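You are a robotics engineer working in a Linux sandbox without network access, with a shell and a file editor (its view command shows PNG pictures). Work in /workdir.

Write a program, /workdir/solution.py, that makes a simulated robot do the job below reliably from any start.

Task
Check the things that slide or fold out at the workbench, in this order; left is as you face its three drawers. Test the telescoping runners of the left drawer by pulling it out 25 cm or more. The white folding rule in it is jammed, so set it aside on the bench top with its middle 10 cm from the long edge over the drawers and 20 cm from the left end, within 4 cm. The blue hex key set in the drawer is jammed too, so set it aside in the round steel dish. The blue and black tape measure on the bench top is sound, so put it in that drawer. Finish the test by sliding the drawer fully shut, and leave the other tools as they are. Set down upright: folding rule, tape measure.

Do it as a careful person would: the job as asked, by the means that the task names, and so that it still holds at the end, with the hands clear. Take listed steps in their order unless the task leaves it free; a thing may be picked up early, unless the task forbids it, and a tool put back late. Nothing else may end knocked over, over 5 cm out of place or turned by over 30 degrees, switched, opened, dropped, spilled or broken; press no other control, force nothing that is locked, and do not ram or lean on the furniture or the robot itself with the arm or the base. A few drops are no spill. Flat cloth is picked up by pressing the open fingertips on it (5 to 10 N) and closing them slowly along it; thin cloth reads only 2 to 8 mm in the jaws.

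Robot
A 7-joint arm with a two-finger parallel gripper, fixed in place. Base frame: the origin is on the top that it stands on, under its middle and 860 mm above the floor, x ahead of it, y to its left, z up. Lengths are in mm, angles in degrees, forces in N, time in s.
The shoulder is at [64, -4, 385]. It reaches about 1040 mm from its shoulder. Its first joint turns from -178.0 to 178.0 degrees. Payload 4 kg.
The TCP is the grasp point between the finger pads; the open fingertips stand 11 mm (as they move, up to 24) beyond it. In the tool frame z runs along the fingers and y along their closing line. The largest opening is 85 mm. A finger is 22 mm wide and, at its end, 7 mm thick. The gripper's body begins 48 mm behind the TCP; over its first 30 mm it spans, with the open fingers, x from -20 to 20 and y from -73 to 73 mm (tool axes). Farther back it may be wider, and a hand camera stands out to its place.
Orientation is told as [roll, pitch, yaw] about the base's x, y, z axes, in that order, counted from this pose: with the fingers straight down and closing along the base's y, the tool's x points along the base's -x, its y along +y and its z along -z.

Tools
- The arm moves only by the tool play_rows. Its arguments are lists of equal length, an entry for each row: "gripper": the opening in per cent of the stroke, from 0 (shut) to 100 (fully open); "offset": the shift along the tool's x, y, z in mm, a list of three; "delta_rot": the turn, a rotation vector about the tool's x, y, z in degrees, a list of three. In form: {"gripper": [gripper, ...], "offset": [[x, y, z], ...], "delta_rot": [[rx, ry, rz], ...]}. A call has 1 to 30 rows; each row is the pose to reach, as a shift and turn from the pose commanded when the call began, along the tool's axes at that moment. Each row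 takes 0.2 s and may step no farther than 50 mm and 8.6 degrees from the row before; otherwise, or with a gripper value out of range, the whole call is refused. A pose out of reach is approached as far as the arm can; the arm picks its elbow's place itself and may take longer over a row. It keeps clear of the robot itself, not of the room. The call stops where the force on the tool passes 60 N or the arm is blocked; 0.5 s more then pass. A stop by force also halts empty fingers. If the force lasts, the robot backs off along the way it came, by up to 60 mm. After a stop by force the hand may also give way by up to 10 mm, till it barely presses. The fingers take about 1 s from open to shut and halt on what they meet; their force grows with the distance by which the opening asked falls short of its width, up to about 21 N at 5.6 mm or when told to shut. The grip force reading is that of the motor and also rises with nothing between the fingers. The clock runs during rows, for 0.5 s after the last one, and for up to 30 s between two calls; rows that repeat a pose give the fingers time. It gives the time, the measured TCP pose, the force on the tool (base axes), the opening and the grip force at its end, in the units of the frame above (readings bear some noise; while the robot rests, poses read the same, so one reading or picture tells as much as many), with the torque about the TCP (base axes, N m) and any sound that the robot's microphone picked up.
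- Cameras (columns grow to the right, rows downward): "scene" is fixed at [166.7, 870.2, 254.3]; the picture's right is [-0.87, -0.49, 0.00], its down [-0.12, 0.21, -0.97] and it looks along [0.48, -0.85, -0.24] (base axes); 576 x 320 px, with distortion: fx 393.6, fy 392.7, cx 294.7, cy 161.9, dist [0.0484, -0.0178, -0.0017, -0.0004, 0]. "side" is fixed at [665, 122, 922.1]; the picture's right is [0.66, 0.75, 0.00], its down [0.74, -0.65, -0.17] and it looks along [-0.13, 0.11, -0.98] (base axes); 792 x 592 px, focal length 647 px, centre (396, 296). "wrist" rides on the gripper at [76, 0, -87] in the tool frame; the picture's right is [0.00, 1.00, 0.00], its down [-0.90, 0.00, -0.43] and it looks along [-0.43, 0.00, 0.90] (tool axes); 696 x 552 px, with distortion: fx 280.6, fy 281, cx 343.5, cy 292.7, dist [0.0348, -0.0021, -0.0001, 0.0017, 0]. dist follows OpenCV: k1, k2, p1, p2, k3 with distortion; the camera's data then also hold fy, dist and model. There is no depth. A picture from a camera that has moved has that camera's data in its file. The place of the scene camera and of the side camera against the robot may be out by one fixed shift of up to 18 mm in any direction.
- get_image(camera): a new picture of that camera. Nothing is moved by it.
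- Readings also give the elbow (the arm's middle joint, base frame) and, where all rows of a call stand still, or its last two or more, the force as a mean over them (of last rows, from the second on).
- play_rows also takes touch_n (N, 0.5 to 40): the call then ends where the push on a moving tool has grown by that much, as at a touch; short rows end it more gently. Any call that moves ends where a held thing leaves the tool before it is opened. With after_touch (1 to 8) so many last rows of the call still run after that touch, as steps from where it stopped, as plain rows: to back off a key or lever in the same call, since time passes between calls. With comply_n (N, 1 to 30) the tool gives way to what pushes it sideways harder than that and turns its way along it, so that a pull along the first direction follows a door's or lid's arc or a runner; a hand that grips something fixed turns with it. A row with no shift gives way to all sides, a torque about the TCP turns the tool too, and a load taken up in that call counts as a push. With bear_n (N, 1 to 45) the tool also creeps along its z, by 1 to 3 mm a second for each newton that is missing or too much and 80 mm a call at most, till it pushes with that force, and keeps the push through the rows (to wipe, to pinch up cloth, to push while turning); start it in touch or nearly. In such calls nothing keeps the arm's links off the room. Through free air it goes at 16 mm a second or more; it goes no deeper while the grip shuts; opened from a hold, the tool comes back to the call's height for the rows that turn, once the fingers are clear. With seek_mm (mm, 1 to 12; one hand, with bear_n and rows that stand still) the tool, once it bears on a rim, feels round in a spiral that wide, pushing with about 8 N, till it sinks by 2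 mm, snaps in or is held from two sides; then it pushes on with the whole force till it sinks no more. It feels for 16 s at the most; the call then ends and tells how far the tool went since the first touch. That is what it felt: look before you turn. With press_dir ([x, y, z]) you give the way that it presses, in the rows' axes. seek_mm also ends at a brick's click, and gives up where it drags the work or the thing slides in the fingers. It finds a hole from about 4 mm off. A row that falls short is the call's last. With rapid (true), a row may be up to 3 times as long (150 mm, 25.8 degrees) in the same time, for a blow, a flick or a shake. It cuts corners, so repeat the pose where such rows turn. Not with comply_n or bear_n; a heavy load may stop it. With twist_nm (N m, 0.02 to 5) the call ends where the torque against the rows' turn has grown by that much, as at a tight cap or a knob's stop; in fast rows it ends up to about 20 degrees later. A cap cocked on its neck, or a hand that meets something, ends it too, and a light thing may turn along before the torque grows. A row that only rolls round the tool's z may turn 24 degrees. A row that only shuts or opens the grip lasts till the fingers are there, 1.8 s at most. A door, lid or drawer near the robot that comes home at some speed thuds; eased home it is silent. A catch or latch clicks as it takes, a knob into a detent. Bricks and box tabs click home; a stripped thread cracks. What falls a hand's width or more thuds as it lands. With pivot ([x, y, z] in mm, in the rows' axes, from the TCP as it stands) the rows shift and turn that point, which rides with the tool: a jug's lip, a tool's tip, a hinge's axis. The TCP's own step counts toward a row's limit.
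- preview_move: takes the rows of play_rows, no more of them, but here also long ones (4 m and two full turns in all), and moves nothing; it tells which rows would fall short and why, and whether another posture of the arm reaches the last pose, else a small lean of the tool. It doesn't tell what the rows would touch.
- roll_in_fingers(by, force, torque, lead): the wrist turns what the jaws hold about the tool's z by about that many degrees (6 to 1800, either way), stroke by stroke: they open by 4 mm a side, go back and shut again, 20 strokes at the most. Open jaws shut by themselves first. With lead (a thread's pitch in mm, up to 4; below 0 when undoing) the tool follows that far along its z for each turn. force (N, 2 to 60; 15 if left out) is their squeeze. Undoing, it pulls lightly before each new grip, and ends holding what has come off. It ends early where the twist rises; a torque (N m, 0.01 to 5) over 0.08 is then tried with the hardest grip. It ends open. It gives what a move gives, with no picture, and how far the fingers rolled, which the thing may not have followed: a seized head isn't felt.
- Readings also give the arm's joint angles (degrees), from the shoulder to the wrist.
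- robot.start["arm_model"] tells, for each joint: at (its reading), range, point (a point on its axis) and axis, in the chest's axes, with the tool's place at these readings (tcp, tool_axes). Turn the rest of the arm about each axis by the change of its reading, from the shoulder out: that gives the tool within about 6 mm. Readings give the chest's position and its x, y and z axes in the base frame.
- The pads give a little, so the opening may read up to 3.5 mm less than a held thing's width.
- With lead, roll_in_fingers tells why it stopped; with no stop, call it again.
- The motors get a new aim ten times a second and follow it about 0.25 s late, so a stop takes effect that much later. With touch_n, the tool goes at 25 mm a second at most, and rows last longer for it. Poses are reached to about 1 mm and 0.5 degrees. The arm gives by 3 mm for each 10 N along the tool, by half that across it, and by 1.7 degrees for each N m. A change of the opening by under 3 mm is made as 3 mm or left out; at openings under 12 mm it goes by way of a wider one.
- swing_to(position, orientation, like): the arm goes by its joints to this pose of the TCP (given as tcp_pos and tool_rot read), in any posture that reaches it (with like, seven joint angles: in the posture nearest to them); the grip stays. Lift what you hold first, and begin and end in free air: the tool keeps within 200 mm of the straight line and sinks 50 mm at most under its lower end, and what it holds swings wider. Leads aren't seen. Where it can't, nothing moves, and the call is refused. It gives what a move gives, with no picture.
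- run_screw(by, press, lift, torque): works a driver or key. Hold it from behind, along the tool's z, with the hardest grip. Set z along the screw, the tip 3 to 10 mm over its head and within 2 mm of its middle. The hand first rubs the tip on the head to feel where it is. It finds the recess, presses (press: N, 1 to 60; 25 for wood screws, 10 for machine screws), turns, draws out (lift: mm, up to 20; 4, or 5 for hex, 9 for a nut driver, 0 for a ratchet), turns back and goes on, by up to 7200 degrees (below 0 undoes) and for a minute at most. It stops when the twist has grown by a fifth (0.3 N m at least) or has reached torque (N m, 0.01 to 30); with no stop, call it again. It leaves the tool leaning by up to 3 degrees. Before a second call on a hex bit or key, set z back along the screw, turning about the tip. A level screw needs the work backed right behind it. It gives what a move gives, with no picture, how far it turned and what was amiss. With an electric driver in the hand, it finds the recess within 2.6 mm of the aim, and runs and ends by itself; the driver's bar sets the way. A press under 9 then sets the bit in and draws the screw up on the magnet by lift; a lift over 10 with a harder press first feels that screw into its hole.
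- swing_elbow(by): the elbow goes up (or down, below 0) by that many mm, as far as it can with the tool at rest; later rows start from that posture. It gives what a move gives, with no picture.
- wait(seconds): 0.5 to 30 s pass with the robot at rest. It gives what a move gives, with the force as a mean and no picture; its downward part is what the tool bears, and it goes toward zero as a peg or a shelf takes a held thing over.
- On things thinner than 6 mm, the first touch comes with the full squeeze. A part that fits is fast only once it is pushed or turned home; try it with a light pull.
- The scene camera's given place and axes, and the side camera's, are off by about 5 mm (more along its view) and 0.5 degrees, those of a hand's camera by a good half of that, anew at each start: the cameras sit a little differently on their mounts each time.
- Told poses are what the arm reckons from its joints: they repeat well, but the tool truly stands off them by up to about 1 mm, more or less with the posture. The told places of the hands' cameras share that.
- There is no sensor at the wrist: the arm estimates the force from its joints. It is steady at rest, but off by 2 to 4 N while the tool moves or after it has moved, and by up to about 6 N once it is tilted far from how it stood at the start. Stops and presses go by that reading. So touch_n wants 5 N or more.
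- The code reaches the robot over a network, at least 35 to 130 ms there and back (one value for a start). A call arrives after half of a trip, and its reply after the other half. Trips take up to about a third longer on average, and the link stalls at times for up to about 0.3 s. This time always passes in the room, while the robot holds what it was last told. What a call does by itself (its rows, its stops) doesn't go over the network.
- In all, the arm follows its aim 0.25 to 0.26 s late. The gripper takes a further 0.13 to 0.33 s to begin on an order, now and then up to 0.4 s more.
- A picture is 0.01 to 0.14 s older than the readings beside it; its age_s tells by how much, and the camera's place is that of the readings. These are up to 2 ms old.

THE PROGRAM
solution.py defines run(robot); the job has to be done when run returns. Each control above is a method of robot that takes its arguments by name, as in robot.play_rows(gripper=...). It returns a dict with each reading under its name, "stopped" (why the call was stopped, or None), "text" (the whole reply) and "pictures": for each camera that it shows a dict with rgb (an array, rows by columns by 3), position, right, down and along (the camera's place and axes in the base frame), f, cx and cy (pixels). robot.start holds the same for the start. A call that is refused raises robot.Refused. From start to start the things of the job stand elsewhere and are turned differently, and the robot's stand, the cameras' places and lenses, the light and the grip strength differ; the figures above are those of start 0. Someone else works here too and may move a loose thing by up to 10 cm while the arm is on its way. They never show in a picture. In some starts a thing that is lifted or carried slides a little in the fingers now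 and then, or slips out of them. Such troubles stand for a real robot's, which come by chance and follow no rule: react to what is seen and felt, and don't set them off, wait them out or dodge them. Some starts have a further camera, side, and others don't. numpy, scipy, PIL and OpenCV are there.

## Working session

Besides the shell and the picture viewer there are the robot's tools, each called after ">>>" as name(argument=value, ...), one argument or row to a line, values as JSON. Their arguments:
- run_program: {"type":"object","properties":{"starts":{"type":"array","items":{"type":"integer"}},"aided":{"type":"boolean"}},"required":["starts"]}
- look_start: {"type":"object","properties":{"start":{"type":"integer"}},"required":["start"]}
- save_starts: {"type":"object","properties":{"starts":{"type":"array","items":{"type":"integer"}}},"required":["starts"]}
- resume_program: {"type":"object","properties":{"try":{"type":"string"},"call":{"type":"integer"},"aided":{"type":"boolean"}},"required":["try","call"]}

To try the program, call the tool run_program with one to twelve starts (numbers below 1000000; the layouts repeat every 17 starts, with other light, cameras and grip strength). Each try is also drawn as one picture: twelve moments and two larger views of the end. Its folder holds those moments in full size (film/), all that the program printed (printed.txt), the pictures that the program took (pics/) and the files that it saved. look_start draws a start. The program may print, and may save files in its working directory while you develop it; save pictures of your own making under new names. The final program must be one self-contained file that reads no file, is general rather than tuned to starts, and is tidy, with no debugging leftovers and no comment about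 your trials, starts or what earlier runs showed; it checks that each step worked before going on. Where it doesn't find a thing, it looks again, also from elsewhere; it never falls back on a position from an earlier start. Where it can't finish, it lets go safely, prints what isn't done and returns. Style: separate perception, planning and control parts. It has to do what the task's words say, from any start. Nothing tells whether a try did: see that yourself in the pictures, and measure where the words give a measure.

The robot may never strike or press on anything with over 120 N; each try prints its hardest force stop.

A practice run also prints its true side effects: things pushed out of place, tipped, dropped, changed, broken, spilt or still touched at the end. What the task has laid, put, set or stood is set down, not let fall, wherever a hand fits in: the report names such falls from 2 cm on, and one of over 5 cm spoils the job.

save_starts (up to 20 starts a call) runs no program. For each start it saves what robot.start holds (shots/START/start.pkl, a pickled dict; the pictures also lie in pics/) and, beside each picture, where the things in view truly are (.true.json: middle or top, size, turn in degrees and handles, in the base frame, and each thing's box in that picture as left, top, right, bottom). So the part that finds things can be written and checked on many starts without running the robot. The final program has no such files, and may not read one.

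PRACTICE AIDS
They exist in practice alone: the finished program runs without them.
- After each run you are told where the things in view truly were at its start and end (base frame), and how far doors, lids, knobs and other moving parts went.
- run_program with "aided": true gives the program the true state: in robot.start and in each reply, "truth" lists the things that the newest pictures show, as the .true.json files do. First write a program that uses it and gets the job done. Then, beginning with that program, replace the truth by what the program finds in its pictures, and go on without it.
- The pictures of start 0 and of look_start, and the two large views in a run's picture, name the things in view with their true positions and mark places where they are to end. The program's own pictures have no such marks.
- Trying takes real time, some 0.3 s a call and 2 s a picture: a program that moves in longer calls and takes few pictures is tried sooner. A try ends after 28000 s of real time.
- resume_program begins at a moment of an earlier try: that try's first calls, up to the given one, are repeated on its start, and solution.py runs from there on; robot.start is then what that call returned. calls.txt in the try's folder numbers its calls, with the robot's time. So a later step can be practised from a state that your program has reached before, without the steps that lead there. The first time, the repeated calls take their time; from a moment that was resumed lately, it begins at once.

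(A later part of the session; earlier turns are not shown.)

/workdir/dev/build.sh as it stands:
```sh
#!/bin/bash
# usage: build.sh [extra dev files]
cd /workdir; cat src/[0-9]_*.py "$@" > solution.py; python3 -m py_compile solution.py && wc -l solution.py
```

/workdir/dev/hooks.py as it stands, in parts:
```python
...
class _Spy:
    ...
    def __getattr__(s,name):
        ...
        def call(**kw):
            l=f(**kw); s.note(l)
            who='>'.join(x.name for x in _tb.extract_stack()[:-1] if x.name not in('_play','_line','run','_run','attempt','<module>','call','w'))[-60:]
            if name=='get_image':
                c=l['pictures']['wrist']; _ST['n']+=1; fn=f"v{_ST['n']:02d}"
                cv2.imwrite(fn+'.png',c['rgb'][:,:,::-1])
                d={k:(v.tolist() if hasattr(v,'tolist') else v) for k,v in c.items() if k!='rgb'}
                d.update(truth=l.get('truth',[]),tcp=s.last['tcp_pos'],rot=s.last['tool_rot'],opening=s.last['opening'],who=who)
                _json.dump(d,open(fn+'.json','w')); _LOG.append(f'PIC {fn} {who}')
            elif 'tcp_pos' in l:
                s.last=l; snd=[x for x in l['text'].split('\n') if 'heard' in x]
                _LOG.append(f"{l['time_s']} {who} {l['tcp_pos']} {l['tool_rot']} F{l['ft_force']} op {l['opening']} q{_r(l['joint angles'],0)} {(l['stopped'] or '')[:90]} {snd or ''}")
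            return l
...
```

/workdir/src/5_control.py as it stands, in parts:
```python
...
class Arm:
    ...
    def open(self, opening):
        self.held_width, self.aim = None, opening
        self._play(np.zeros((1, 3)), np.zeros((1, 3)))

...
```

```bash
cd /workdir; wc -l src/*; cut -c1-215 runs/008_start20/log.txt | sed -e 's/q\[.*\]//' -e 's/, /,/g' -e 's/the call was stopped//' | awk '{print}' | head -150
```

```text
  133 src/0_head.py
   83 src/1_view.py
   80 src/2_bench.py
  167 src/3_things.py
  248 src/4_plan.py
   89 src/5_control.py
  293 src/6_job.py
 1093 total
1.3 _run_module_as_main>_run_code>test_runners>find_bench>move [421.3,261.5,300.1] [0.0,0.0,0.0] F[-0.4,-0.4,0.2] op 85.1   
10.6 _run_module_as_main>_run_code>test_runners>find_bench>swing [559.9,69.6,329.6] [0.1,35.0,-179.8] F[-2.1,1.9,-1.0] op 85.1   
PIC v01 _run_module_as_main>_run_code>test_runners>find_bench>look
12.6 _run_module_as_main>_run_code>test_runners>find_bench>move [700.3,-9.8,300.3] [-0.1,34.8,179.7] F[-2.4,1.8,-1.0] op 85.1   
PIC v02 _run_module_as_main>_run_code>test_runners>find_bench>look
  find_bench ([1021.8,140.7,0.0],np.float64(-0.2)) [0.2s]
14.3 run_module_as_main>_run_code>test_runners>survey>travel>move [598.4,-38.8,299.7] [-0.1,25.3,179.9] F[0.0,2.3,-0.9] op 85.1   
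15.3 run_module_as_main>_run_code>test_runners>survey>travel>move [599.2,-37.4,248.9] [-0.1,25.0,179.9] F[-1.3,1.1,2.0] op 85.1   
PIC v03 _run_module_as_main>_run_code>test_runners>survey>look
  find_thing steel dish on bench up=True [576.0,4.0,21.0] yaw 0 score 0.94 true ([570.0,0.0,21.0],180.0,0) ERR 7 [0.1s]
  find_thing tape measure on bench up=True [734.0,-75.0,33.0] yaw 7 score 0.75 true ([730.0,-80.0,33.0],180.0,1) ERR 6 [0.3s]
  find_clutter [([-135.0,-294.0,10.0],[39.0,18.0,20.0])] [0.0s]
18.3 test_runners>open_drawer>find_drawer>view_handle>travel>move [643.5,291.8,247.7] [23.1,27.8,-169.1] F[-1.8,1.8,0.3] op 85.1   
19.7 test_runners>open_drawer>find_drawer>view_handle>travel>move [642.7,293.1,119.8] [22.7,28.2,-169.2] F[-2.6,1.6,0.4] op 85.1   
21.2 n_code>test_runners>open_drawer>find_drawer>view_handle>move [591.2,271.7,-9.3] [49.5,28.4,-150.8] F[-2.5,4.3,0.5] op 85.1   
PIC v04 n_code>test_runners>open_drawer>find_drawer>view_handle>look
23.1 n_code>test_runners>open_drawer>find_drawer>view_handle>move [573.3,282.5,-70.1] [75.4,14.0,-137.1] F[-3.3,4.7,1.4] op 85.1   
PIC v05 n_code>test_runners>open_drawer>find_drawer>view_handle>look
  find_handle [684.7,168.4,-110.9] [0.5s]
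25.2 as_main>_run_code>test_runners>open_drawer>slide_drawer>move [590.8,217.6,-65.5] [56.6,29.1,-143.8] F[-3.0,3.5,-0.1] op 37.7   
26.2 as_main>_run_code>test_runners>open_drawer>slide_drawer>move [630.2,187.6,-92.9] [56.9,28.5,-144.2] F[-3.0,3.8,0.5] op 37.7   
28.2 as_main>_run_code>test_runners>open_drawer>slide_drawer>feel [654.4,169.8,-109.9] [56.7,28.9,-143.9] F[-3.5,4.8,0.8] op 37.7   
29.8 run_code>test_runners>open_drawer>slide_drawer>close_on>open [654.4,168.0,-108.2] [56.7,28.6,-143.6] F[-3.6,3.4,4.0] op 9.6   
32.8 as_main>_run_code>test_runners>open_drawer>slide_drawer>move [654.4,339.1,-107.7] [49.9,32.2,-147.5] F[-8.3,-2.6,7.1] op 9.6   
34.6 as_main>_run_code>test_runners>open_drawer>slide_drawer>open [654.4,339.0,-107.9] [49.8,32.1,-147.3] F[-2.5,1.9,-0.3] op 38.1   
36.8 as_main>_run_code>test_runners>open_drawer>slide_drawer>move [600.2,377.6,-65.8] [49.4,33.0,-148.0] F[-2.3,4.6,0.2] op 38.1   
38.8 >_run_code>test_runners>open_drawer>slide_drawer>travel>move [598.8,378.5,33.2] [49.5,33.2,-147.9] F[-1.8,4.3,0.0] op 38.1   
41.0 >_run_code>test_runners>open_drawer>slide_drawer>travel>move [551.5,291.3,34.4] [0.3,15.2,-180.0] F[-1.3,2.0,-0.1] op 38.1   
42.4 >_run_code>test_runners>open_drawer>slide_drawer>travel>move [552.3,288.3,33.0] [0.0,14.6,179.8] F[-0.2,1.5,0.1] op 45.9   
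44.3 as_main>_run_code>test_runners>open_drawer>slide_drawer>move [567.0,290.5,-17.7] [-0.2,15.4,179.8] F[-1.0,1.1,-0.1] op 45.9   
46.3 as_main>_run_code>test_runners>open_drawer>slide_drawer>feel [574.6,288.6,-53.0] [0.3,15.0,179.9] F[-1.3,1.5,1.2] op 45.9   
48.0 run_code>test_runners>open_drawer>slide_drawer>close_on>open [574.7,291.0,-52.4] [-0.2,14.7,180.0] F[-1.5,3.0,-0.2] op 18.1   
50.4 as_main>_run_code>test_runners>open_drawer>slide_drawer>move [574.8,420.8,-52.3] [0.6,14.6,179.8] F[-5.8,-4.3,5.6] op 18.1   
52.2 as_main>_run_code>test_runners>open_drawer>slide_drawer>open [574.8,420.7,-52.5] [0.5,14.7,179.9] F[-1.0,0.7,-1.0] op 45.5   
53.6 as_main>_run_code>test_runners>open_drawer>slide_drawer>move [555.0,425.0,23.6] [0.0,15.0,179.3] F[0.0,1.7,-2.0] op 45.5   
54.6 run_module_as_main>_run_code>test_runners>survey>travel>move [555.5,425.3,86.5] [0.0,14.9,179.3] F[-0.9,1.8,-1.5] op 45.5   
56.2 run_module_as_main>_run_code>test_runners>survey>travel>move [628.2,258.6,87.4] [0.1,25.0,179.9] F[-1.4,2.2,-0.3] op 45.5   
57.8 run_module_as_main>_run_code>test_runners>survey>travel>move [628.4,258.2,85.2] [0.2,25.0,179.9] F[-1.7,2.1,0.7] op 85.1   
PIC v06 _run_module_as_main>_run_code>test_runners>survey>look
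  find_thing folding rule on drawer up=True [744.0,350.0,-146.0] yaw 0 score 0.99 true ([740.0,345.0,-144.0],180.0,0) ERR 6 [1.4s]
  find_thing hex key set on drawer up=True [553.0,341.0,-149.0] yaw 2 score 0.94 true ([550.0,336.0,-147.0],180.0,0) ERR 6 [0.7s]
  find_clutter [([-246.0,87.0,-153.0],[63.0,177.0,20.0])] [0.0s]
61.2 in>_run_code>set_rule_aside>bring>locate>inspect>travel>move [686.1,350.5,85.5] [0.3,24.9,179.8] F[-1.2,1.2,-0.6] op 85.1   
62.5 in>_run_code>set_rule_aside>bring>locate>inspect>travel>move [687.7,350.1,-12.5] [-0.2,25.4,179.6] F[-3.1,1.7,-0.4] op 85.1   
PIC v07 run_code>set_rule_aside>bring>locate>inspect>sight>look>look
  find_thing folding rule on drawer up=True [740.0,349.0,-146.0] yaw 0 score 0.87 true ([740.0,345.0,-144.0],180.0,0) ERR 4 [0.8s]
  plan_pick {'roll': -9,'yaw': 0,'pitch': 15,'along': 0,'above': 17,'op': np.float64(45.0)} [0.0s]
64.4 dule_as_main>_run_code>set_rule_aside>bring>take>travel>move [686.8,349.7,4.0] [-0.2,25.3,179.7] F[-1.4,1.5,-1.3] op 85.1   
65.6 dule_as_main>_run_code>set_rule_aside>bring>take>travel>move [703.4,325.9,4.4] [-9.4,14.8,177.4] F[-2.0,1.1,-0.6] op 85.1   
66.9 dule_as_main>_run_code>set_rule_aside>bring>take>travel>move [704.0,324.2,5.4] [-9.4,14.8,177.4] F[-2.0,1.1,-1.3] op 45.1   
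68.5 _run_module_as_main>_run_code>set_rule_aside>bring>take>move [724.0,337.5,-71.6] [-9.4,14.8,177.4] F[-0.5,0.7,0.3] op 45.1   
PIC v08 _as_main>_run_code>set_rule_aside>bring>take>sight>look>look
  find_thing folding rule on drawer up=True [741.0,350.0,-146.0] yaw -1 score 0.87 true ([740.0,345.0,-144.0],180.0,0) ERR 5 [0.9s]
72.5 _run_module_as_main>_run_code>set_rule_aside>bring>take>feel [739.2,345.9,-129.3] [-9.4,14.7,177.4] F[-0.9,-0.6,1.1] op 45.1   
74.1 le_as_main>_run_code>set_rule_aside>bring>take>close_on>open [740.2,345.8,-127.5] [-9.4,14.9,177.4] F[-1.3,-0.6,1.4] op 16.6   
  plan_levelling [[-283.0,204.0,-123.0],[-283.0,191.0,-120.0]] [0.0s]
74.9 run_module_as_main>_run_code>set_rule_aside>bring>carry>move [739.2,346.5,-123.7] [-9.3,14.8,177.4] F[-1.2,-0.4,-2.4] op 16.6   
75.9 run_module_as_main>_run_code>set_rule_aside>bring>carry>move [740.2,332.9,-120.1] [0.1,15.1,179.9] F[-1.9,2.8,-1.9] op 16.6   
  plan_goal ([-200.0,-100.0,0.0],0) [0.2s]
78.3 run_module_as_main>_run_code>set_rule_aside>bring>carry>move [739.5,332.5,53.6] [0.3,14.8,179.9] F[-0.5,1.2,-1.5] op 16.6   
81.8 run_module_as_main>_run_code>set_rule_aside>bring>carry>move [822.5,42.5,54.2] [-0.2,15.3,179.9] F[-2.0,2.5,-1.2] op 16.6   
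85.4 e_as_main>_run_code>set_rule_aside>bring>carry>set_down>feel [822.8,41.3,32.6] [-0.1,15.2,179.9] F[-0.9,1.6,1.2] op 16.6  stopped in row 15: the force on the t
86.8 in>_run_code>set_rule_aside>bring>carry>set_down>let_go>open [822.0,41.2,32.3] [0.3,14.9,180.0] F[-0.6,2.1,-0.1] op 45.1   
88.2 in>_run_code>set_rule_aside>bring>carry>set_down>let_go>move [808.7,41.3,80.9] [0.3,14.9,180.0] F[-0.5,2.0,-1.3] op 45.1   
89.4 in>_run_code>set_rule_aside>bring>locate>inspect>travel>move [809.0,41.7,148.5] [0.3,14.9,-180.0] F[-1.1,1.3,-0.6] op 45.1   
91.3 in>_run_code>set_rule_aside>bring>locate>inspect>travel>move [764.2,41.2,148.7] [-0.3,24.9,179.4] F[0.0,2.2,0.6] op 45.1   
92.6 in>_run_code>set_rule_aside>bring>locate>inspect>travel>move [764.6,42.2,148.6] [0.1,25.3,-179.9] F[-0.4,1.7,-0.2] op 85.1   
PIC v09 run_code>set_rule_aside>bring>locate>inspect>sight>look>look
  find_thing folding rule on bench up=True [826.0,46.0,17.0] yaw -0 score 0.94 true ([823.0,42.0,17.0],180.0,0) ERR 5 [0.5s]
95.3 s_main>_run_code>put_keys_in_dish>locate>inspect>travel>move [518.7,4.2,150.2] [0.0,25.0,179.6] F[-0.4,2.0,-1.2] op 85.1   
PIC v10 in>_run_code>put_keys_in_dish>locate>inspect>sight>look>look
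  find_thing steel dish on bench up=True [574.0,3.0,21.0] yaw 0 score 0.93 true ([570.0,0.0,21.0],180.0,0) ERR 5 [0.0s]
98.7 >_run_code>put_keys_in_dish>bring>locate>inspect>travel>move [496.2,339.5,151.4] [-0.3,24.7,-178.7] F[-1.8,1.0,-0.2] op 85.1   
101.0 >_run_code>put_keys_in_dish>bring>locate>inspect>travel>move [494.3,339.4,-14.1] [0.3,24.9,-178.5] F[-1.7,1.3,0.2] op 85.1   
PIC v11 n_code>put_keys_in_dish>bring>locate>inspect>sight>look>look
  find_thing hex key set on drawer up=True [555.0,338.0,-149.0] yaw 0 score 0.95 true ([550.0,336.0,-147.0],180.0,0) ERR 5 [0.2s]
  plan_pick {'roll': 0,'yaw': 0,'pitch': 15,'along': 0,'above': 17,'op': np.float64(65.0)} [0.0s]
102.2 le_as_main>_run_code>put_keys_in_dish>bring>take>travel>move [494.4,339.1,3.0] [0.3,24.9,-178.6] F[-2.1,2.3,-1.6] op 85.1   
103.2 le_as_main>_run_code>put_keys_in_dish>bring>take>travel>move [519.3,338.2,4.4] [0.0,15.5,-179.9] F[-1.0,1.3,-0.8] op 85.1   
104.5 le_as_main>_run_code>put_keys_in_dish>bring>take>travel>move [518.6,337.2,2.8] [0.1,14.8,-180.0] F[-1.2,2.0,-0.5] op 65.1   
106.0 un_module_as_main>_run_code>put_keys_in_dish>bring>take>move [540.5,337.4,-73.4] [-0.2,14.9,179.9] F[-0.8,1.4,-0.3] op 65.1   
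PIC v12 s_main>_run_code>put_keys_in_dish>bring>take>sight>look>look
  find_thing hex key set on drawer up=True [551.0,339.0,-149.0] yaw 2 score 0.89 true ([550.0,336.0,-147.0],180.0,0) ERR 3 [0.2s]
109.3 un_module_as_main>_run_code>put_keys_in_dish>bring>take>feel [554.4,337.5,-131.8] [-0.2,14.9,179.9] F[-1.1,1.3,1.2] op 65.1   
111.1 _as_main>_run_code>put_keys_in_dish>bring>take>close_on>open [554.3,337.3,-131.4] [0.0,15.2,180.0] F[-1.0,0.7,0.3] op 35.9   
  plan_levelling [[-467.0,195.0,-126.0],[-467.0,195.0,-124.0]] [0.0s]
112.1 n_module_as_main>_run_code>put_keys_in_dish>bring>carry>move [555.2,338.8,-126.0] [0.0,14.7,180.0] F[-1.0,0.9,-2.3] op 35.9   
112.9 n_module_as_main>_run_code>put_keys_in_dish>bring>carry>move [555.1,336.2,-123.4] [0.0,14.8,180.0] F[-1.1,1.9,-2.8] op 35.9   
  plan_goal ([-448.0,-139.0,14.0],0) [0.0s]
115.7 n_module_as_main>_run_code>put_keys_in_dish>bring>carry>move [553.5,336.6,90.9] [0.1,14.8,-180.0] F[-0.8,1.0,-3.6] op 35.9   
119.5 n_module_as_main>_run_code>put_keys_in_dish>bring>carry>move [573.3,3.2,89.1] [-0.4,15.2,179.6] F[-1.1,2.0,-2.3] op 35.9   
PIC v13 _main>_run_code>put_keys_in_dish>bring>carry>sight>look>look
  find_thing steel dish on bench up=True [574.0,4.0,21.0] yaw 0 score 0.79 true ([570.0,0.0,21.0],180.0,0) ERR 5 [0.0s]
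120.6 as_main>_run_code>put_keys_in_dish>bring>carry>set_down>move [573.5,3.4,65.9] [0.4,15.4,179.7] F[-0.5,1.1,-2.1] op 35.9   
123.9 as_main>_run_code>put_keys_in_dish>bring>carry>set_down>feel [573.8,4.0,44.2] [0.1,15.0,179.7] F[-0.8,0.1,-1.3] op 35.9  stopped in row 14: the force on the to
125.3 >_run_code>put_keys_in_dish>bring>carry>set_down>let_go>open [573.9,3.9,44.3] [0.1,15.0,-179.8] F[-1.2,0.5,0.5] op 65.1   
126.8 >_run_code>put_keys_in_dish>bring>carry>set_down>let_go>move [561.3,3.5,92.3] [0.1,15.0,-179.8] F[-0.9,2.2,-1.7] op 65.1   
128.5 >_run_code>put_keys_in_dish>bring>locate>inspect>travel>move [562.0,3.4,162.4] [0.1,15.0,-179.8] F[-0.6,1.1,-0.4] op 65.1   
129.6 >_run_code>put_keys_in_dish>bring>locate>inspect>travel>move [516.0,4.1,163.2] [-0.3,24.8,179.6] F[-0.7,1.6,-1.0] op 65.1   
130.9 >_run_code>put_keys_in_dish>bring>locate>inspect>travel>move [516.4,3.4,162.8] [0.1,25.1,179.7] F[-1.4,1.8,-0.8] op 85.1   
PIC v14 n_code>put_keys_in_dish>bring>locate>inspect>sight>look>look
  find_thing hex key set on steel dish up=True [574.0,6.0,28.0] yaw 1 score 0.81 true ([570.0,4.0,28.0],-180.0,0) ERR 4 [0.0s]
133.5 run_code>put_tape_in_drawer>bring>locate>inspect>travel>move [677.7,-79.9,164.5] [0.2,25.1,-173.7] F[-2.1,1.0,-1.4] op 85.1   
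135.1 run_code>put_tape_in_drawer>bring>locate>inspect>travel>move [677.1,-82.2,148.5] [-0.2,24.8,-173.4] F[-1.8,1.9,-0.1] op 85.1   
PIC v15 code>put_tape_in_drawer>bring>locate>inspect>sight>look>look
  find_thing tape measure on bench up=True [733.0,-75.0,33.0] yaw 2 score 0.90 true ([730.0,-80.0,33.0],180.0,1) ERR 6 [0.1s]
  plan_pick {'roll': 0,'yaw': 2,'pitch': 15,'along': 0,'above': 9,'op': np.float64(65.0)} [0.0s]
136.1 _as_main>_run_code>put_tape_in_drawer>bring>take>travel>move [677.2,-83.2,176.1] [-0.1,24.8,-173.4] F[-1.0,1.3,-0.1] op 85.1   
137.1 _as_main>_run_code>put_tape_in_drawer>bring>take>travel>move [696.9,-76.0,176.9] [0.1,15.1,-178.1] F[-1.3,1.3,0.1] op 85.1   
138.4 _as_main>_run_code>put_tape_in_drawer>bring>take>travel>move [696.8,-76.0,176.9] [0.1,15.0,-178.0] F[-1.3,1.0,0.1] op 65.1   
139.8 _module_as_main>_run_code>put_tape_in_drawer>bring>take>move [718.5,-76.1,99.6] [0.1,14.8,-178.5] F[-1.2,1.1,-0.6] op 65.1   
PIC v16 main>_run_code>put_tape_in_drawer>bring>take>sight>look>look
  find_thing tape measure on bench up=True [736.0,-76.0,33.0] yaw 0 score 0.82 true ([730.0,-80.0,33.0],180.0,1) ERR 7 [0.1s]
143.1 _module_as_main>_run_code>put_tape_in_drawer>bring>take>feel [732.9,-75.1,41.3] [-0.3,15.1,-178.2] F[-2.2,1.0,0.1] op 65.1   
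144.7 s_main>_run_code>put_tape_in_drawer>bring>take>close_on>open [732.8,-76.3,41.8] [-0.3,15.2,-178.2] F[-1.9,0.7,-0.1] op 31.8   
  plan_levelling [[-288.0,-217.0,48.0],[-288.0,-217.0,50.0]] [0.0s]
145.5 module_as_main>_run_code>put_tape_in_drawer>bring>carry>move [732.2,-74.2,46.0] [0.1,14.7,-178.1] F[-1.6,1.1,-4.2] op 31.8   
146.4 module_as_main>_run_code>put_tape_in_drawer>bring>carry>move [733.4,-76.6,50.4] [-0.1,15.1,-178.5] F[-1.7,1.0,-3.9] op 31.8   
  plan_goal ([-409.0,152.0,-163.0],0) [0.5s]
148.1 module_as_main>_run_code>put_tape_in_drawer>bring>carry>move [734.0,-75.8,96.4] [-0.1,15.1,-178.5] F[0.5,1.6,-4.7] op 31.8   
152.3 module_as_main>_run_code>put_tape_in_drawer>bring>carry>move [612.2,293.2,93.9] [-0.1,15.2,179.9] F[-0.8,0.3,-2.6] op 31.8   
155.1 _main>_run_code>put_tape_in_drawer>bring>carry>set_down>move [613.4,293.1,-101.6] [0.2,14.9,179.9] F[-0.6,0.9,-3.4] op 31.8   
158.1 _main>_run_code>put_tape_in_drawer>bring>carry>set_down>feel [613.6,293.5,-119.4] [0.1,14.9,179.8] F[-1.4,0.9,-2.7] op 31.8  stopped in row 11: the force on th
159.7 run_code>put_tape_in_drawer>bring>carry>set_down>let_go>open [613.8,293.5,-119.4] [0.1,14.9,179.8] F[-1.5,0.8,-0.2] op 65.1   
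161.1 run_code>put_tape_in_drawer>bring>carry>set_down>let_go>move [601.0,294.0,-70.5] [0.1,14.9,179.8] F[-0.9,0.8,-1.5] op 65.1   
162.1 run_code>put_tape_in_drawer>bring>locate>inspect>travel>move [600.0,293.3,-13.8] [0.1,14.8,179.8] F[-0.6,1.0,-2.1] op 65.1   
164.0 run_code>put_tape_in_drawer>bring>locate>inspect>travel>move [557.1,293.8,-14.5] [0.0,25.0,179.7] F[-1.2,0.9,-1.2] op 65.1   
166.1 run_code>put_tape_in_drawer>bring>locate>inspect>travel>move [555.7,293.5,-14.5] [0.0,25.0,179.7] F[-0.5,0.9,-1.0] op 85.1   
PIC v17 code>put_tape_in_drawer>bring>locate>inspect>sight>look>look
  find_thing tape measure on drawer up=True [615.0,297.0,-130.0] yaw 4 score 0.91 true ([611.0,293.0,-128.0],180.0,1) ERR 6 [0.2s]
167.6 odule_as_main>_run_code>shut_drawer>slide_drawer>travel>move [554.8,293.8,34.6] [0.0,25.0,179.7] F[-1.2,1.1,-0.7] op 85.1   
169.1 odule_as_main>_run_code>shut_drawer>slide_drawer>travel>move [551.6,421.3,33.6] [0.0,15.5,179.7] F[-1.5,0.4,-0.3] op 85.1   
170.4 odule_as_main>_run_code>shut_drawer>slide_drawer>travel>move [553.4,421.3,34.0] [0.0,14.8,179.7] F[-1.8,0.5,-0.4] op 46.2   
171.6 _run_module_as_main>_run_code>shut_drawer>slide_drawer>move [566.2,420.2,-18.8] [0.0,14.8,-179.8] F[-0.9,0.4,0.1] op 46.2   
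173.6 _run_module_as_main>_run_code>shut_drawer>slide_drawer>feel [576.3,421.0,-53.5] [0.0,14.8,179.7] F[-2.0,0.5,0.7] op 46.2   
175.2 ule_as_main>_run_code>shut_drawer>slide_drawer>close_on>open [576.2,420.8,-53.3] [0.1,14.8,179.9] F[-2.4,-0.3,0.5] op 18.1   
178.2 _run_module_as_main>_run_code>shut_drawer>slide_drawer>move [575.8,255.2,-53.1] [-0.5,15.6,180.0] F[1.0,6.5,-1.1] op 18.1   
180.1 _run_module_as_main>_run_code>shut_drawer>slide_drawer>open [575.7,255.3,-53.2] [-0.4,15.5,180.0] F[-1.1,2.3,-1.0] op 45.5   
181.8 _run_module_as_main>_run_code>shut_drawer>slide_drawer>move [552.8,251.0,24.0] [0.0,15.2,179.6] F[-0.7,0.2,-1.0] op 45.5   
184.0 odule_as_main>_run_code>shut_drawer>slide_drawer>travel>move [592.0,345.6,24.6] [49.7,32.8,-147.6] F[-3.2,4.2,0.5] op 45.5   
185.2 odule_as_main>_run_code>shut_drawer>slide_drawer>travel>move [592.0,345.2,-60.6] [49.7,32.9,-147.5] F[-3.5,3.1,0.6] op 37.7   
186.4 _run_module_as_main>_run_code>shut_drawer>slide_drawer>move [630.0,320.2,-90.0] [50.2,33.0,-147.3] F[-4.1,4.6,0.7] op 37.7   
188.5 _run_module_as_main>_run_code>shut_drawer>slide_drawer>feel [654.6,303.9,-109.7] [49.7,32.8,-147.6] F[-3.3,5.1,0.1] op 37.7   
190.1 ule_as_main>_run_code>shut_drawer>slide_drawer>close_on>open [655.0,302.7,-108.2] [49.7,32.4,-147.3] F[-4.3,3.4,2.2] op 9.6   
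192.5 _run_module_as_main>_run_code>shut_drawer>slide_drawer>move [654.9,189.9,-108.8] [55.5,29.6,-143.9] F[-5.0,9.4,4.4] op 9.6   
196.5 _run_module_as_main>_run_code>shut_drawer>slide_drawer>feel [654.8,167.2,-108.8] [56.3,29.0,-143.6] F[-1.9,19.6,2.6] op 9.6   
198.3 _run_module_as_main>_run_code>shut_drawer>slide_drawer>open [654.7,167.1,-108.9] [56.3,28.9,-143.5] F[-2.3,5.5,0.3] op 38.1   
199.9 _run_module_as_main>_run_code>shut_drawer>slide_drawer>move [596.7,192.7,-73.1] [57.0,28.5,-144.6] F[-1.9,4.3,0.6] op 38.1   
201.7 module_as_main>_run_code>shut_drawer>view_handle>travel>move [596.4,193.0,120.8] [57.1,28.6,-144.6] F[-3.1,5.1,0.4] op 38.1   
203.3 module_as_main>_run_code>shut_drawer>view_handle>travel>move [642.8,292.8,119.1] [22.9,28.1,-169.3] F[-2.3,1.5,-0.6] op 38.1   
```

```bash
cd /workdir; sed -i "s/'<module>','call','w'))\[-60:\]/'<module>','call','w','_run_code','_run_module_as_main','main'))[-40:]/" dev/hooks.py; cat > dev/sum.py <<'EOF'
import sys,glob,re
for d in sorted(glob.glob(f'runs/{sys.argv[1]}_*'),key=lambda s:int(s.split('start')[1])):
    try: L=open(d+'/log.txt').read().split('\n')
    except: print(d,'no log'); continue
    sc={}
    for l in L:
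        m=re.search(r'find_thing (\w+).* score ([\d.]+).*ERR (\d+)',l)
        if m: a=sc.setdefault(m[1],[1,0]); a[0]=min(a[0],float(m[2])); a[1]=max(a[1],int(m[3]))
    rolls=[re.search(r"'roll': (-?\d+)",l)[1] for l in L if 'plan_pick {' in l]
    print(d[5:],' '.join(f'{k[:4]} {v[0]:.2f}/{v[1]}' for k,v in sc.items()),'rolls',','.join(rolls))
    for i,l in enumerate(L):
        if 'NONE' in l or 'up=False' in l or l.startswith('MOVED'): print('    ',l.strip()[:150])
        elif 'left the tool' in l or 'heard' in l:
            nxt=next((x for x in L[i:] if 'find_thing' in x),'')
            print('     SLIP',' '.join(l.split(' ')[:5])[-70:],'->',nxt[nxt.find('true'):][:60])
        elif re.search(r'\] (stopped|\w)',l[-100:]) and 'force on the tool changed' not in l and re.match(r'\d',l) and not re.search(r'q\[.*\]\s*$',l): print('     STOP',l[:60],l[l.rfind('] ',0,-3):][:120])
EOF
dev/build.sh dev/hooks.py
```

```text
1150 solution.py
```

>>> run_program(
  starts=[21,22,23,24,25,26,27,28,29,30,31,32],
  aided=true,
)

```text
start 21: the program ran to its end; ended at 197 s after 129 calls; force stops 0; side effects: none; picture: runs/009_start21/film.png
truly, at the start (base frame, mm): left bench drawer middle [630.0, -66.0, -130.0], slid to 0.0 (shut 0.0, open 330.0); steel parts dish middle [520.0, 0.0, 21.0], turned 180.0 degrees; tape measure middle [680.0, -80.0, 33.0], turned 180.0 degrees; marking pencil middle [481.0, -300.0, 4.0], turned 176.0 degrees; drill chuck middle [519.0, -442.0, 165.0], turned to 0.0 degrees (shut 0.0, open 360.0); drill direction switch middle [617.0, -424.0, 140.0], slid to 0.0 (shut 0.0, open 8.0); short perch rail middle [260.0, -185.0, 19.0], turned -179.0 degrees; drill trigger middle [588.0, -432.0, 121.0],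 slid to -0.0 (shut 0.0, open 8.0); cordless drill middle [604.0, -430.0, 96.0], turned -172.0 degrees; perch foot with nails middle [760.0, -280.0, 34.0], turned -90.0 degrees; sanding block middle [270.0, -335.0, 15.0], turned 174.0 degrees
truly, at the end (base frame, mm): left bench drawer middle [630.0, -66.0, -130.0], slid to -0.0 (shut 0.0, open 330.0); folding rule middle [773.0, 38.0, 17.0], turned -180.0 degrees; hex key set middle [520.0, 0.0, 28.0], turned -180.0 degrees; steel parts dish middle [520.0, 0.0, 21.0], turned 180.0 degrees; tape measure middle [559.0, -7.0, -128.0], turned 180.0 degrees
truly, parts that move: left bench drawer slides from 0 (shut) to 330 (open) mm: 0 at the start, 0 to 300.9 on the way, -0 at the end; drill chuck turns from 0 (shut) to 360 (open) degrees: 0 at the start, 0 to 0 on the way, 0 at the end; drill direction switch slides from 0 (shut) to 8 (open) mm: 0 at the start, 0 to 0 on the way, 0 at the end; drill trigger slides from 0 (shut) to 8 (open) mm: -0 at the start, -0 to -0 on the way, -0 at the end; right nail slides from 0 (shut) to 24 (open) mm: 0 at the start, 0 to 0 on the way, 0 at the end; left nail slides from 0 (shut) to 24 (open) mm: 0 at the start, 0 to 0 on the way, 0 at the end; right screw slides from 0 (shut) to 28 (open) mm: 0 at the start, 0 to 0 on the way, 0 at the end; middle bench drawer slides from 0 (shut) to 330 (open) mm: 0 at the start, 0 to 0 on the way, 0 at the end
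slips 0 pics 19 []

start 22: the program ran to its end; ended at 208 s after 128 calls; force stops 0; side effects: none; picture: runs/009_start22/film.png
truly, at the start (base frame, mm): left bench drawer middle [630.0, -66.0, -130.0], slid to 0.0 (shut 0.0, open 330.0); steel parts dish middle [520.0, 0.0, 21.0], turned 180.0 degrees; tape measure middle [680.0, -80.0, 33.0], turned 180.0 degrees; perch foot with nails middle [760.0, -280.0, 34.0], turned -90.0 degrees; right nail middle [738.0, -362.0, 82.0], slid to 0.0 (shut 0.0, open 24.0); marking pencil middle [481.0, -300.0, 4.0], turned 176.0 degrees; left nail middle [782.0, -362.0, 82.0], slid to 0.0 (shut 0.0, open 24.0); cordless drill middle [604.0, -430.0, 96.0], turned -172.0 degrees; perch foot with screws middle [890.0, -280.0, 34.0], turned -90.0 degrees; short perch rail middle [260.0, -185.0, 19.0], turned -179.0 degrees; sanding block middle [270.0, -335.0, 15.0], turned 174.0 degrees
truly, at the end (base frame, mm): left bench drawer middle [630.0, -66.0, -130.0], slid to -0.0 (shut 0.0, open 330.0); folding rule middle [769.0, 38.0, 17.0], turned -180.0 degrees; hex key set middle [518.0, 2.0, 28.0], turned 180.0 degrees; steel parts dish middle [520.0, 0.0, 21.0], turned 180.0 degrees; tape measure middle [558.0, -7.0, -128.0], turned 180.0 degrees
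truly, parts that move: left bench drawer slides from 0 (shut) to 330 (open) mm: 0 at the start, 0 to 300.1 on the way, -0 at the end; right nail slides from 0 (shut) to 24 (open) mm: 0 at the start, 0 to 0 on the way, 0 at the end; left nail slides from 0 (shut) to 24 (open) mm: 0 at the start, 0 to 0 on the way, 0 at the end; right screw slides from 0 (shut) to 28 (open) mm: 0 at the start, 0 to 0 on the way, 0 at the end; middle bench drawer slides from 0 (shut) to 330 (open) mm: 0 at the start, 0 to 0 on the way, 0 at the end
slips 0 pics 19 []

start 23: the program ran to its end; ended at 202 s after 127 calls; force stops 0; side effects: none; picture: runs/009_start23/film.png
truly, at the start (base frame, mm): left bench drawer middle [630.0, -66.0, -130.0], slid to 0.0 (shut 0.0, open 330.0); workbench top [170.0, -245.0, 0.0], turned 180.0 degrees; steel parts dish middle [520.0, 0.0, 21.0], turned 180.0 degrees; tape measure middle [680.0, -80.0, 33.0], turned 180.0 degrees
truly, at the end (base frame, mm): left bench drawer middle [630.0, -66.0, -130.0], slid to 0.0 (shut 0.0, open 330.0); folding rule middle [770.0, 37.0, 17.0], turned 180.0 degrees; workbench top [170.0, -245.0, 0.0], turned 180.0 degrees; hex key set middle [523.0, 0.0, 28.0], turned -180.0 degrees; steel parts dish middle [520.0, 0.0, 21.0], turned 180.0 degrees; tape measure middle [558.0, -7.0, -128.0], turned 180.0 degrees
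truly, parts that move: left bench drawer slides from 0 (shut) to 330 (open) mm: 0 at the start, 0 to 299 on the way, 0 at the end; right nail slides from 0 (shut) to 24 (open) mm: 0 at the start, 0 to 0 on the way, 0 at the end; left nail slides from 0 (shut) to 24 (open) mm: 0 at the start, 0 to 0 on the way, 0 at the end; right screw slides from 0 (shut) to 28 (open) mm: 0 at the start, 0 to 0 on the way, 0 at the end; drill chuck turns from 0 (shut) to 360 (open) degrees: 0 at the start, 0 to 0 on the way, 0 at the end; drill trigger slides from 0 (shut) to 8 (open) mm: -0 at the start, -0 to -0 on the way, -0 at the end; middle bench drawer slides from 0 (shut) to 330 (open) mm: 0 at the start, 0 to 0 on the way, 0 at the end
slips 0 pics 19 []

start 24: the program ran to its end; ended at 216 s after 132 calls; force stops 0; side effects: none; picture: runs/009_start24/film.png
truly, at the start (base frame, mm): left bench drawer middle [630.0, -66.0, -130.0], slid to 0.0 (shut 0.0, open 330.0); steel parts dish middle [520.0, 0.0, 21.0], turned 180.0 degrees; tape measure middle [680.0, -80.0, 33.0], turned 180.0 degrees; marking pencil middle [481.0, -300.0, 4.0], turned 176.0 degrees; drill chuck middle [519.0, -442.0, 165.0], turned to 0.0 degrees (shut 0.0, open 360.0); drill direction switch middle [617.0, -424.0, 140.0], slid to 0.0 (shut 0.0, open 8.0); drill trigger middle [588.0, -432.0, 121.0], slid to -0.0 (shut 0.0, open 8.0); cordless drill middle [604.0, -430.0, 96.0], turned -172.0 degrees; perch foot with nails middle [760.0, -280.0, 34.0], turned -90.0 degrees; short perch rail middle [260.0, -185.0, 19.0], turned -179.0 degrees; sanding block middle [270.0, -335.0, 15.0], turned 174.0 degrees; wing nut middle [320.0, -430.0, 10.0], turned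 180.0 degrees; right screw middle [868.0, -362.0, 83.0], slid to 0.0 (shut 0.0, open 28.0)
truly, at the end (base frame, mm): left bench drawer middle [630.0, -66.0, -130.0], slid to -0.0 (shut 0.0, open 330.0); folding rule middle [773.0, 34.0, 17.0], turned 180.0 degrees; hex key set middle [520.0, -3.0, 28.0], turned 180.0 degrees; steel parts dish middle [520.0, 0.0, 21.0], turned 180.0 degrees; tape measure middle [560.0, -7.0, -128.0], turned 180.0 degrees
truly, parts that move: left bench drawer slides from 0 (shut) to 330 (open) mm: 0 at the start, 0 to 301 on the way, -0 at the end; drill chuck turns from 0 (shut) to 360 (open) degrees: 0 at the start, 0 to 0 on the way, 0 at the end; drill direction switch slides from 0 (shut) to 8 (open) mm: 0 at the start, 0 to 0 on the way, 0 at the end; drill trigger slides from 0 (shut) to 8 (open) mm: -0 at the start, -0 to -0 on the way, -0 at the end; right screw slides from 0 (shut) to 28 (open) mm: 0 at the start, 0 to 0 on the way, 0 at the end; right nail slides from 0 (shut) to 24 (open) mm: 0 at the start, 0 to 0 on the way, 0 at the end; left nail slides from 0 (shut) to 24 (open) mm: 0 at the start, 0 to 0 on the way, 0 at the end; left screw slides from 0 (shut) to 28 (open) mm: 0 at the start, 0 to 0 on the way, 0 at the end
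slips 0 pics 19 []

start 25: the program ran to its end; ended at 209 s after 128 calls; force stops 0; side effects: none; picture: runs/009_start25/film.png
truly, at the start (base frame, mm): left bench drawer middle [630.0, -66.0, -130.0], slid to 0.0 (shut 0.0, open 330.0); steel parts dish middle [520.0, 0.0, 21.0], turned 180.0 degrees; tape measure middle [680.0, -80.0, 33.0], turned 180.0 degrees; drill direction switch middle [617.0, -424.0, 140.0], slid to 0.0 (shut 0.0, open 8.0); drill chuck middle [520.0, -441.0, 165.0], turned to 0.0 degrees (shut 0.0, open 360.0); marking pencil middle [481.0, -300.0, 4.0], turned 176.0 degrees; drill trigger middle [589.0, -432.0, 121.0], slid to -0.0 (shut 0.0, open 8.0); right nail middle [738.0, -362.0, 82.0], slid to 0.0 (shut 0.0, open 24.0); perch foot with nails middle [760.0, -280.0, 34.0], turned -90.0 degrees; cordless drill middle [604.0, -429.0, 96.0], turned -172.0 degrees; left nail middle [782.0, -362.0, 82.0], slid to 0.0 (shut 0.0, open 24.0); short perch rail middle [260.0, -185.0, 19.0], turned -179.0 degrees; right screw middle [868.0, -362.0, 83.0], slid to 0.0 (shut 0.0, open 28.0); perch foot with screws middle [890.0, -280.0, 34.0], turned -90.0 degrees
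truly, at the end (base frame, mm): left bench drawer middle [630.0, -66.0, -130.0], slid to 0.0 (shut 0.0, open 330.0); folding rule middle [773.0, 35.0, 17.0], turned 180.0 degrees; hex key set middle [521.0, -1.0, 28.0], turned 180.0 degrees; steel parts dish middle [520.0, 0.0, 21.0], turned 180.0 degrees; tape measure middle [560.0, -7.0, -128.0], turned 179.0 degrees
truly, parts that move: left bench drawer slides from 0 (shut) to 330 (open) mm: 0 at the start, 0 to 303.8 on the way, 0 at the end; drill direction switch slides from 0 (shut) to 8 (open) mm: 0 at the start, 0 to 0 on the way, 0 at the end; drill chuck turns from 0 (shut) to 360 (open) degrees: 0 at the start, 0 to 0 on the way, 0 at the end; drill trigger slides from 0 (shut) to 8 (open) mm: -0 at the start, -0 to -0 on the way, -0 at the end; right nail slides from 0 (shut) to 24 (open) mm: 0 at the start, 0 to 0 on the way, 0 at the end; left nail slides from 0 (shut) to 24 (open) mm: 0 at the start, 0 to 0 on the way, 0 at the end; right screw slides from 0 (shut) to 28 (open) mm: 0 at the start, 0 to 0 on the way, 0 at the end; left screw slides from 0 (shut) to 28 (open) mm: 0 at the start, 0 to 0 on the way, 0 at the end
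slips 0 pics 19 []

start 26: the program ran to its end; ended at 203 s after 128 calls; force stops 0; side effects: none; picture: runs/009_start26/film.png
truly, at the start (base frame, mm): left bench drawer middle [630.0, -66.0, -130.0], slid to 0.0 (shut 0.0, open 330.0); steel parts dish middle [520.0, 0.0, 21.0], turned 180.0 degrees; tape measure middle [680.0, -80.0, 33.0], turned 180.0 degrees
truly, at the end (base frame, mm): left bench drawer middle [630.0, -66.0, -130.0], slid to -0.0 (shut 0.0, open 330.0); folding rule middle [768.0, 39.0, 17.0], turned 180.0 degrees; hex key set middle [522.0, 1.0, 28.0], turned 179.0 degrees; steel parts dish middle [520.0, 0.0, 21.0], turned 180.0 degrees; tape measure middle [561.0, -7.0, -128.0], turned -180.0 degrees
truly, parts that move: left bench drawer slides from 0 (shut) to 330 (open) mm: 0 at the start, 0 to 298.1 on the way, -0 at the end; right nail slides from 0 (shut) to 24 (open) mm: 0 at the start, 0 to 0 on the way, 0 at the end; left nail slides from 0 (shut) to 24 (open) mm: 0 at the start, 0 to 0 on the way, 0 at the end; right screw slides from 0 (shut) to 28 (open) mm: 0 at the start, 0 to 0 on the way, 0 at the end; drill chuck turns from 0 (shut) to 360 (open) degrees: 0 at the start, 0 to 0 on the way, 0 at the end; drill trigger slides from 0 (shut) to 8 (open) mm: -0 at the start, -0 to -0 on the way, -0 at the end; middle bench drawer slides from 0 (shut) to 330 (open) mm: 0 at the start, 0 to 0 on the way, 0 at the end
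slips 0 pics 19 []

start 27: the program ran to its end; ended at 231 s after 147 calls; force stops 0; side effects: none; picture: runs/009_start27/film.png
truly, at the start (base frame, mm): left bench drawer middle [630.0, -66.0, -130.0], slid to 0.0 (shut 0.0, open 330.0); steel parts dish middle [520.0, 0.0, 21.0], turned 180.0 degrees; tape measure middle [680.0, -80.0, 33.0], turned 180.0 degrees; short perch rail middle [260.0, -185.0, 19.0], turned -179.0 degrees
truly, at the end (base frame, mm): left bench drawer middle [630.0, -66.0, -130.0], slid to -0.0 (shut 0.0, open 330.0); folding rule middle [776.0, 35.0, 17.0], turned -180.0 degrees; hex key set middle [521.0, -2.0, 28.0], turned -180.0 degrees; steel parts dish middle [520.0, 0.0, 21.0], turned 180.0 degrees; tape measure middle [579.0, -66.0, -128.0], turned -90.0 degrees
truly, parts that move: left bench drawer slides from 0 (shut) to 330 (open) mm: 0 at the start, 0 to 296 on the way, -0 at the end; right nail slides from 0 (shut) to 24 (open) mm: 0 at the start, 0 to 0 on the way, 0 at the end; left nail slides from 0 (shut) to 24 (open) mm: 0 at the start, 0 to 0 on the way, 0 at the end; right screw slides from 0 (shut) to 28 (open) mm: 0 at the start, 0 to 0 on the way, 0 at the end; middle bench drawer slides from 0 (shut) to 330 (open) mm: 0 at the start, 0 to 0 on the way, 0 at the end
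Not done: putting the tape measure in the drawer (the tape measure could not be set down).
slips 0 pics 18 []

start 28: the program ran to its end; ended at 212 s after 127 calls; force stops 0; side effects: none; picture: runs/009_start28/film.png
truly, at the start (base frame, mm): left bench drawer middle [630.0, -66.0, -130.0], slid to 0.0 (shut 0.0, open 330.0); steel parts dish middle [520.0, 0.0, 21.0], turned 180.0 degrees; tape measure middle [680.0, -80.0, 33.0], turned 180.0 degrees
truly, at the end (base frame, mm): left bench drawer middle [630.0, -66.0, -130.0], slid to 0.0 (shut 0.0, open 330.0); folding rule middle [771.0, 38.0, 17.0], turned -180.0 degrees; hex key set middle [519.0, 1.0, 28.0], turned -180.0 degrees; steel parts dish middle [520.0, 0.0, 21.0], turned 180.0 degrees; tape measure middle [560.0, -6.0, -128.0], turned -180.0 degrees
truly, parts that move: left bench drawer slides from 0 (shut) to 330 (open) mm: 0 at the start, 0 to 299.6 on the way, 0 at the end; right nail slides from 0 (shut) to 24 (open) mm: 0 at the start, 0 to 0 on the way, 0 at the end; left nail slides from 0 (shut) to 24 (open) mm: 0 at the start, 0 to 0 on the way, 0 at the end; right screw slides from 0 (shut) to 28 (open) mm: 0 at the start, 0 to 0 on the way, 0 at the end; drill chuck turns from 0 (shut) to 360 (open) degrees: 0 at the start, 0 to 0 on the way, 0 at the end; drill trigger slides from 0 (shut) to 8 (open) mm: -0 at the start, -0 to -0 on the way, -0 at the end; middle bench drawer slides from 0 (shut) to 330 (open) mm: 0 at the start, 0 to 0 on the way, 0 at the end
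slips 0 pics 19 []

start 29: the program ran to its end; ended at 205 s after 129 calls; force stops 0; side effects: none; picture: runs/009_start29/film.png
truly, at the start (base frame, mm): left bench drawer middle [630.0, -66.0, -130.0], slid to 0.0 (shut 0.0, open 330.0); workbench top [170.0, -245.0, 0.0], turned 180.0 degrees; steel parts dish middle [520.0, 0.0, 21.0], turned 180.0 degrees; tape measure middle [680.0, -80.0, 33.0], turned 180.0 degrees; marking pencil middle [481.0, -300.0, 4.0], turned 176.0 degrees; short perch rail middle [260.0, -185.0, 19.0], turned -179.0 degrees; perch foot with nails middle [760.0, -280.0, 34.0], turned -90.0 degrees
truly, at the end (base frame, mm): left bench drawer middle [630.0, -66.0, -130.0], slid to -0.0 (shut 0.0, open 330.0); folding rule middle [774.0, 39.0, 17.0], turned 180.0 degrees; workbench top [170.0, -245.0, 0.0], turned 180.0 degrees; hex key set middle [521.0, -1.0, 28.0], turned 180.0 degrees; steel parts dish middle [520.0, 0.0, 21.0], turned 180.0 degrees; tape measure middle [557.0, -46.0, -128.0], turned 179.0 degrees
truly, parts that move: left bench drawer slides from 0 (shut) to 330 (open) mm: 0 at the start, 0 to 302.6 on the way, -0 at the end; right nail slides from 0 (shut) to 24 (open) mm: 0 at the start, 0 to 0 on the way, 0 at the end; left nail slides from 0 (shut) to 24 (open) mm: 0 at the start, 0 to 0 on the way, 0 at the end; right screw slides from 0 (shut) to 28 (open) mm: 0 at the start, 0 to 0 on the way, 0 at the end; middle bench drawer slides from 0 (shut) to 330 (open) mm: 0 at the start, 0 to 0 on the way, 0 at the end
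slips 0 pics 19 []

start 30: the program ran to its end; ended at 376 s after 245 calls; force stops 0; side effects: folding rule tipped; picture: runs/009_start30/film.png
truly, at the start (base frame, mm): left bench drawer middle [630.0, -66.0, -130.0], slid to 0.0 (shut 0.0, open 330.0); steel parts dish middle [520.0, 0.0, 21.0], turned 180.0 degrees; tape measure middle [680.0, -80.0, 33.0], turned 180.0 degrees; short perch rail middle [260.0, -185.0, 19.0], turned -179.0 degrees
truly, at the end (base frame, mm): left bench drawer middle [630.0, -66.0, -130.0], slid to 0.0 (shut 0.0, open 330.0); folding rule middle [773.0, 41.0, 9.0], turned -180.0 degrees; hex key set middle [522.0, 1.0, 28.0], turned -180.0 degrees; steel parts dish middle [520.0, 0.0, 21.0], turned 180.0 degrees; tape measure middle [561.0, -7.0, -128.0], turned -180.0 degrees
truly, parts that move: left bench drawer slides from 0 (shut) to 330 (open) mm: 0 at the start, 0 to 300.6 on the way, 0 at the end; right nail slides from 0 (shut) to 24 (open) mm: 0 at the start, 0 to 0 on the way, 0 at the end; left nail slides from 0 (shut) to 24 (open) mm: 0 at the start, 0 to 0 on the way, 0 at the end; right screw slides from 0 (shut) to 28 (open) mm: 0 at the start, 0 to 0 on the way, 0 at the end; drill chuck turns from 0 (shut) to 360 (open) degrees: 0 at the start, 0 to 0 on the way, 0 at the end; drill trigger slides from 0 (shut) to 8 (open) mm: -0 at the start, -0 to -0 on the way, -0 at the end; left screw slides from 0 (shut) to 28 (open) mm: 0 at the start, 0 to 0 on the way, 0 at the end; middle bench drawer slides from 0 (shut) to 330 (open) mm: 0 at the start, 0 to 0 on the way, 0 at the end
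Not done: setting the folding rule aside (the folding rule did not stay in the fingers or in its place).
slips 1 pics 34 ['MOVED folding rule [771.0, 41.0, 9.0] -> [762.0, -8.0, 8.0] -180.0 90', 'MOVED folding rule [764.0, 4.0, 9.0] -> [762.0, -15.0, 9.0] 175.0 90']

start 31: the program ran to its end; ended at 217 s after 129 calls; force stops 0; side effects: none; picture: runs/009_start31/film.png
truly, at the start (base frame, mm): left bench drawer middle [580.0, -66.0, -130.0], slid to 0.0 (shut 0.0, open 330.0); steel parts dish middle [470.0, 0.0, 21.0], turned 180.0 degrees; tape measure middle [630.0, -80.0, 33.0], turned 180.0 degrees; perch foot with nails middle [710.0, -280.0, 34.0], turned -90.0 degrees; marking pencil middle [431.0, -300.0, 4.0], turned 176.0 degrees; right nail middle [688.0, -362.0, 82.0], slid to 0.0 (shut 0.0, open 24.0); left nail middle [732.0, -362.0, 82.0], slid to 0.0 (shut 0.0, open 24.0); short perch rail middle [210.0, -185.0, 19.0], turned -179.0 degrees
truly, at the end (base frame, mm): left bench drawer middle [580.0, -66.0, -130.0], slid to -0.0 (shut 0.0, open 330.0); folding rule middle [721.0, 36.0, 17.0], turned -180.0 degrees; hex key set middle [471.0, -2.0, 28.0], turned -179.0 degrees; steel parts dish middle [470.0, 0.0, 21.0], turned 180.0 degrees; tape measure middle [508.0, -7.0, -128.0], turned -180.0 degrees
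truly, parts that move: left bench drawer slides from 0 (shut) to 330 (open) mm: 0 at the start, 0 to 297.3 on the way, -0 at the end; right nail slides from 0 (shut) to 24 (open) mm: 0 at the start, 0 to 0 on the way, 0 at the end; left nail slides from 0 (shut) to 24 (open) mm: 0 at the start, 0 to 0 on the way, 0 at the end; right screw slides from 0 (shut) to 28 (open) mm: 0 at the start, 0 to 0 on the way, 0 at the end; left screw slides from 0 (shut) to 28 (open) mm: 0 at the start, 0 to 0 on the way, 0 at the end; drill chuck turns from 0 (shut) to 360 (open) degrees: 0 at the start, 0 to 0 on the way, 0 at the end; drill trigger slides from 0 (shut) to 8 (open) mm: -0 at the start, -0 to -0 on the way, -0 at the end; middle bench drawer slides from 0 (shut) to 330 (open) mm: 0 at the start, 0 to 0 on the way, 0 at the end
slips 0 pics 19 []

start 32: the program ran to its end; ended at 194 s after 130 calls; force stops 0; side effects: none; picture: runs/009_start32/film.png
truly, at the start (base frame, mm): left bench drawer middle [630.0, -66.0, -130.0], slid to 0.0 (shut 0.0, open 330.0); workbench top [170.0, -245.0, 0.0], turned 180.0 degrees; steel parts dish middle [520.0, 0.0, 21.0], turned 180.0 degrees; tape measure middle [680.0, -80.0, 33.0], turned 180.0 degrees; marking pencil middle [481.0, -300.0, 4.0], turned 176.0 degrees; drill chuck middle [519.0, -442.0, 165.0], turned to 0.0 degrees (shut 0.0, open 360.0); drill direction switch middle [617.0, -424.0, 140.0], slid to 0.0 (shut 0.0, open 8.0); drill trigger middle [588.0, -432.0, 121.0], slid to -0.0 (shut 0.0, open 8.0); perch foot with nails middle [760.0, -280.0, 34.0], turned -90.0 degrees; short perch rail middle [260.0, -185.0, 19.0], turned -179.0 degrees; right nail middle [738.0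, -362.0, 82.0], slid to 0.0 (shut 0.0, open 24.0); cordless drill middle [604.0, -430.0, 96.0], turned -172.0 degrees; sanding block middle [270.0, -335.0, 15.0], turned 174.0 degrees
truly, at the end (base frame, mm): left bench drawer middle [630.0, -66.0, -130.0], slid to -0.0 (shut 0.0, open 330.0); folding rule middle [773.0, 39.0, 17.0], turned 180.0 degrees; workbench top [170.0, -245.0, 0.0], turned 180.0 degrees; steel parts dish middle [520.0, 0.0, 21.0], turned 180.0 degrees; tape measure middle [618.0, 13.0, -128.0], turned -180.0 degrees
truly, parts that move: left bench drawer slides from 0 (shut) to 330 (open) mm: 0 at the start, 0 to 298.7 on the way, -0 at the end; drill chuck turns from 0 (shut) to 360 (open) degrees: 0 at the start, 0 to 0 on the way, 0 at the end; drill direction switch slides from 0 (shut) to 8 (open) mm: 0 at the start, 0 to 0 on the way, 0 at the end; drill trigger slides from 0 (shut) to 8 (open) mm: -0 at the start, -0 to -0 on the way, -0 at the end; right nail slides from 0 (shut) to 24 (open) mm: 0 at the start, 0 to 0 on the way, 0 at the end; left nail slides from 0 (shut) to 24 (open) mm: 0 at the start, 0 to 0 on the way, 0 at the end; right screw slides from 0 (shut) to 28 (open) mm: 0 at the start, 0 to 0 on the way, 0 at the end; middle bench drawer slides from 0 (shut) to 330 (open) mm: 0 at the start, 0 to 0 on the way, 0 at the end
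Not done: putting the hex key set in the dish (the steel dish was not found).
slips 0 pics 22 []
```

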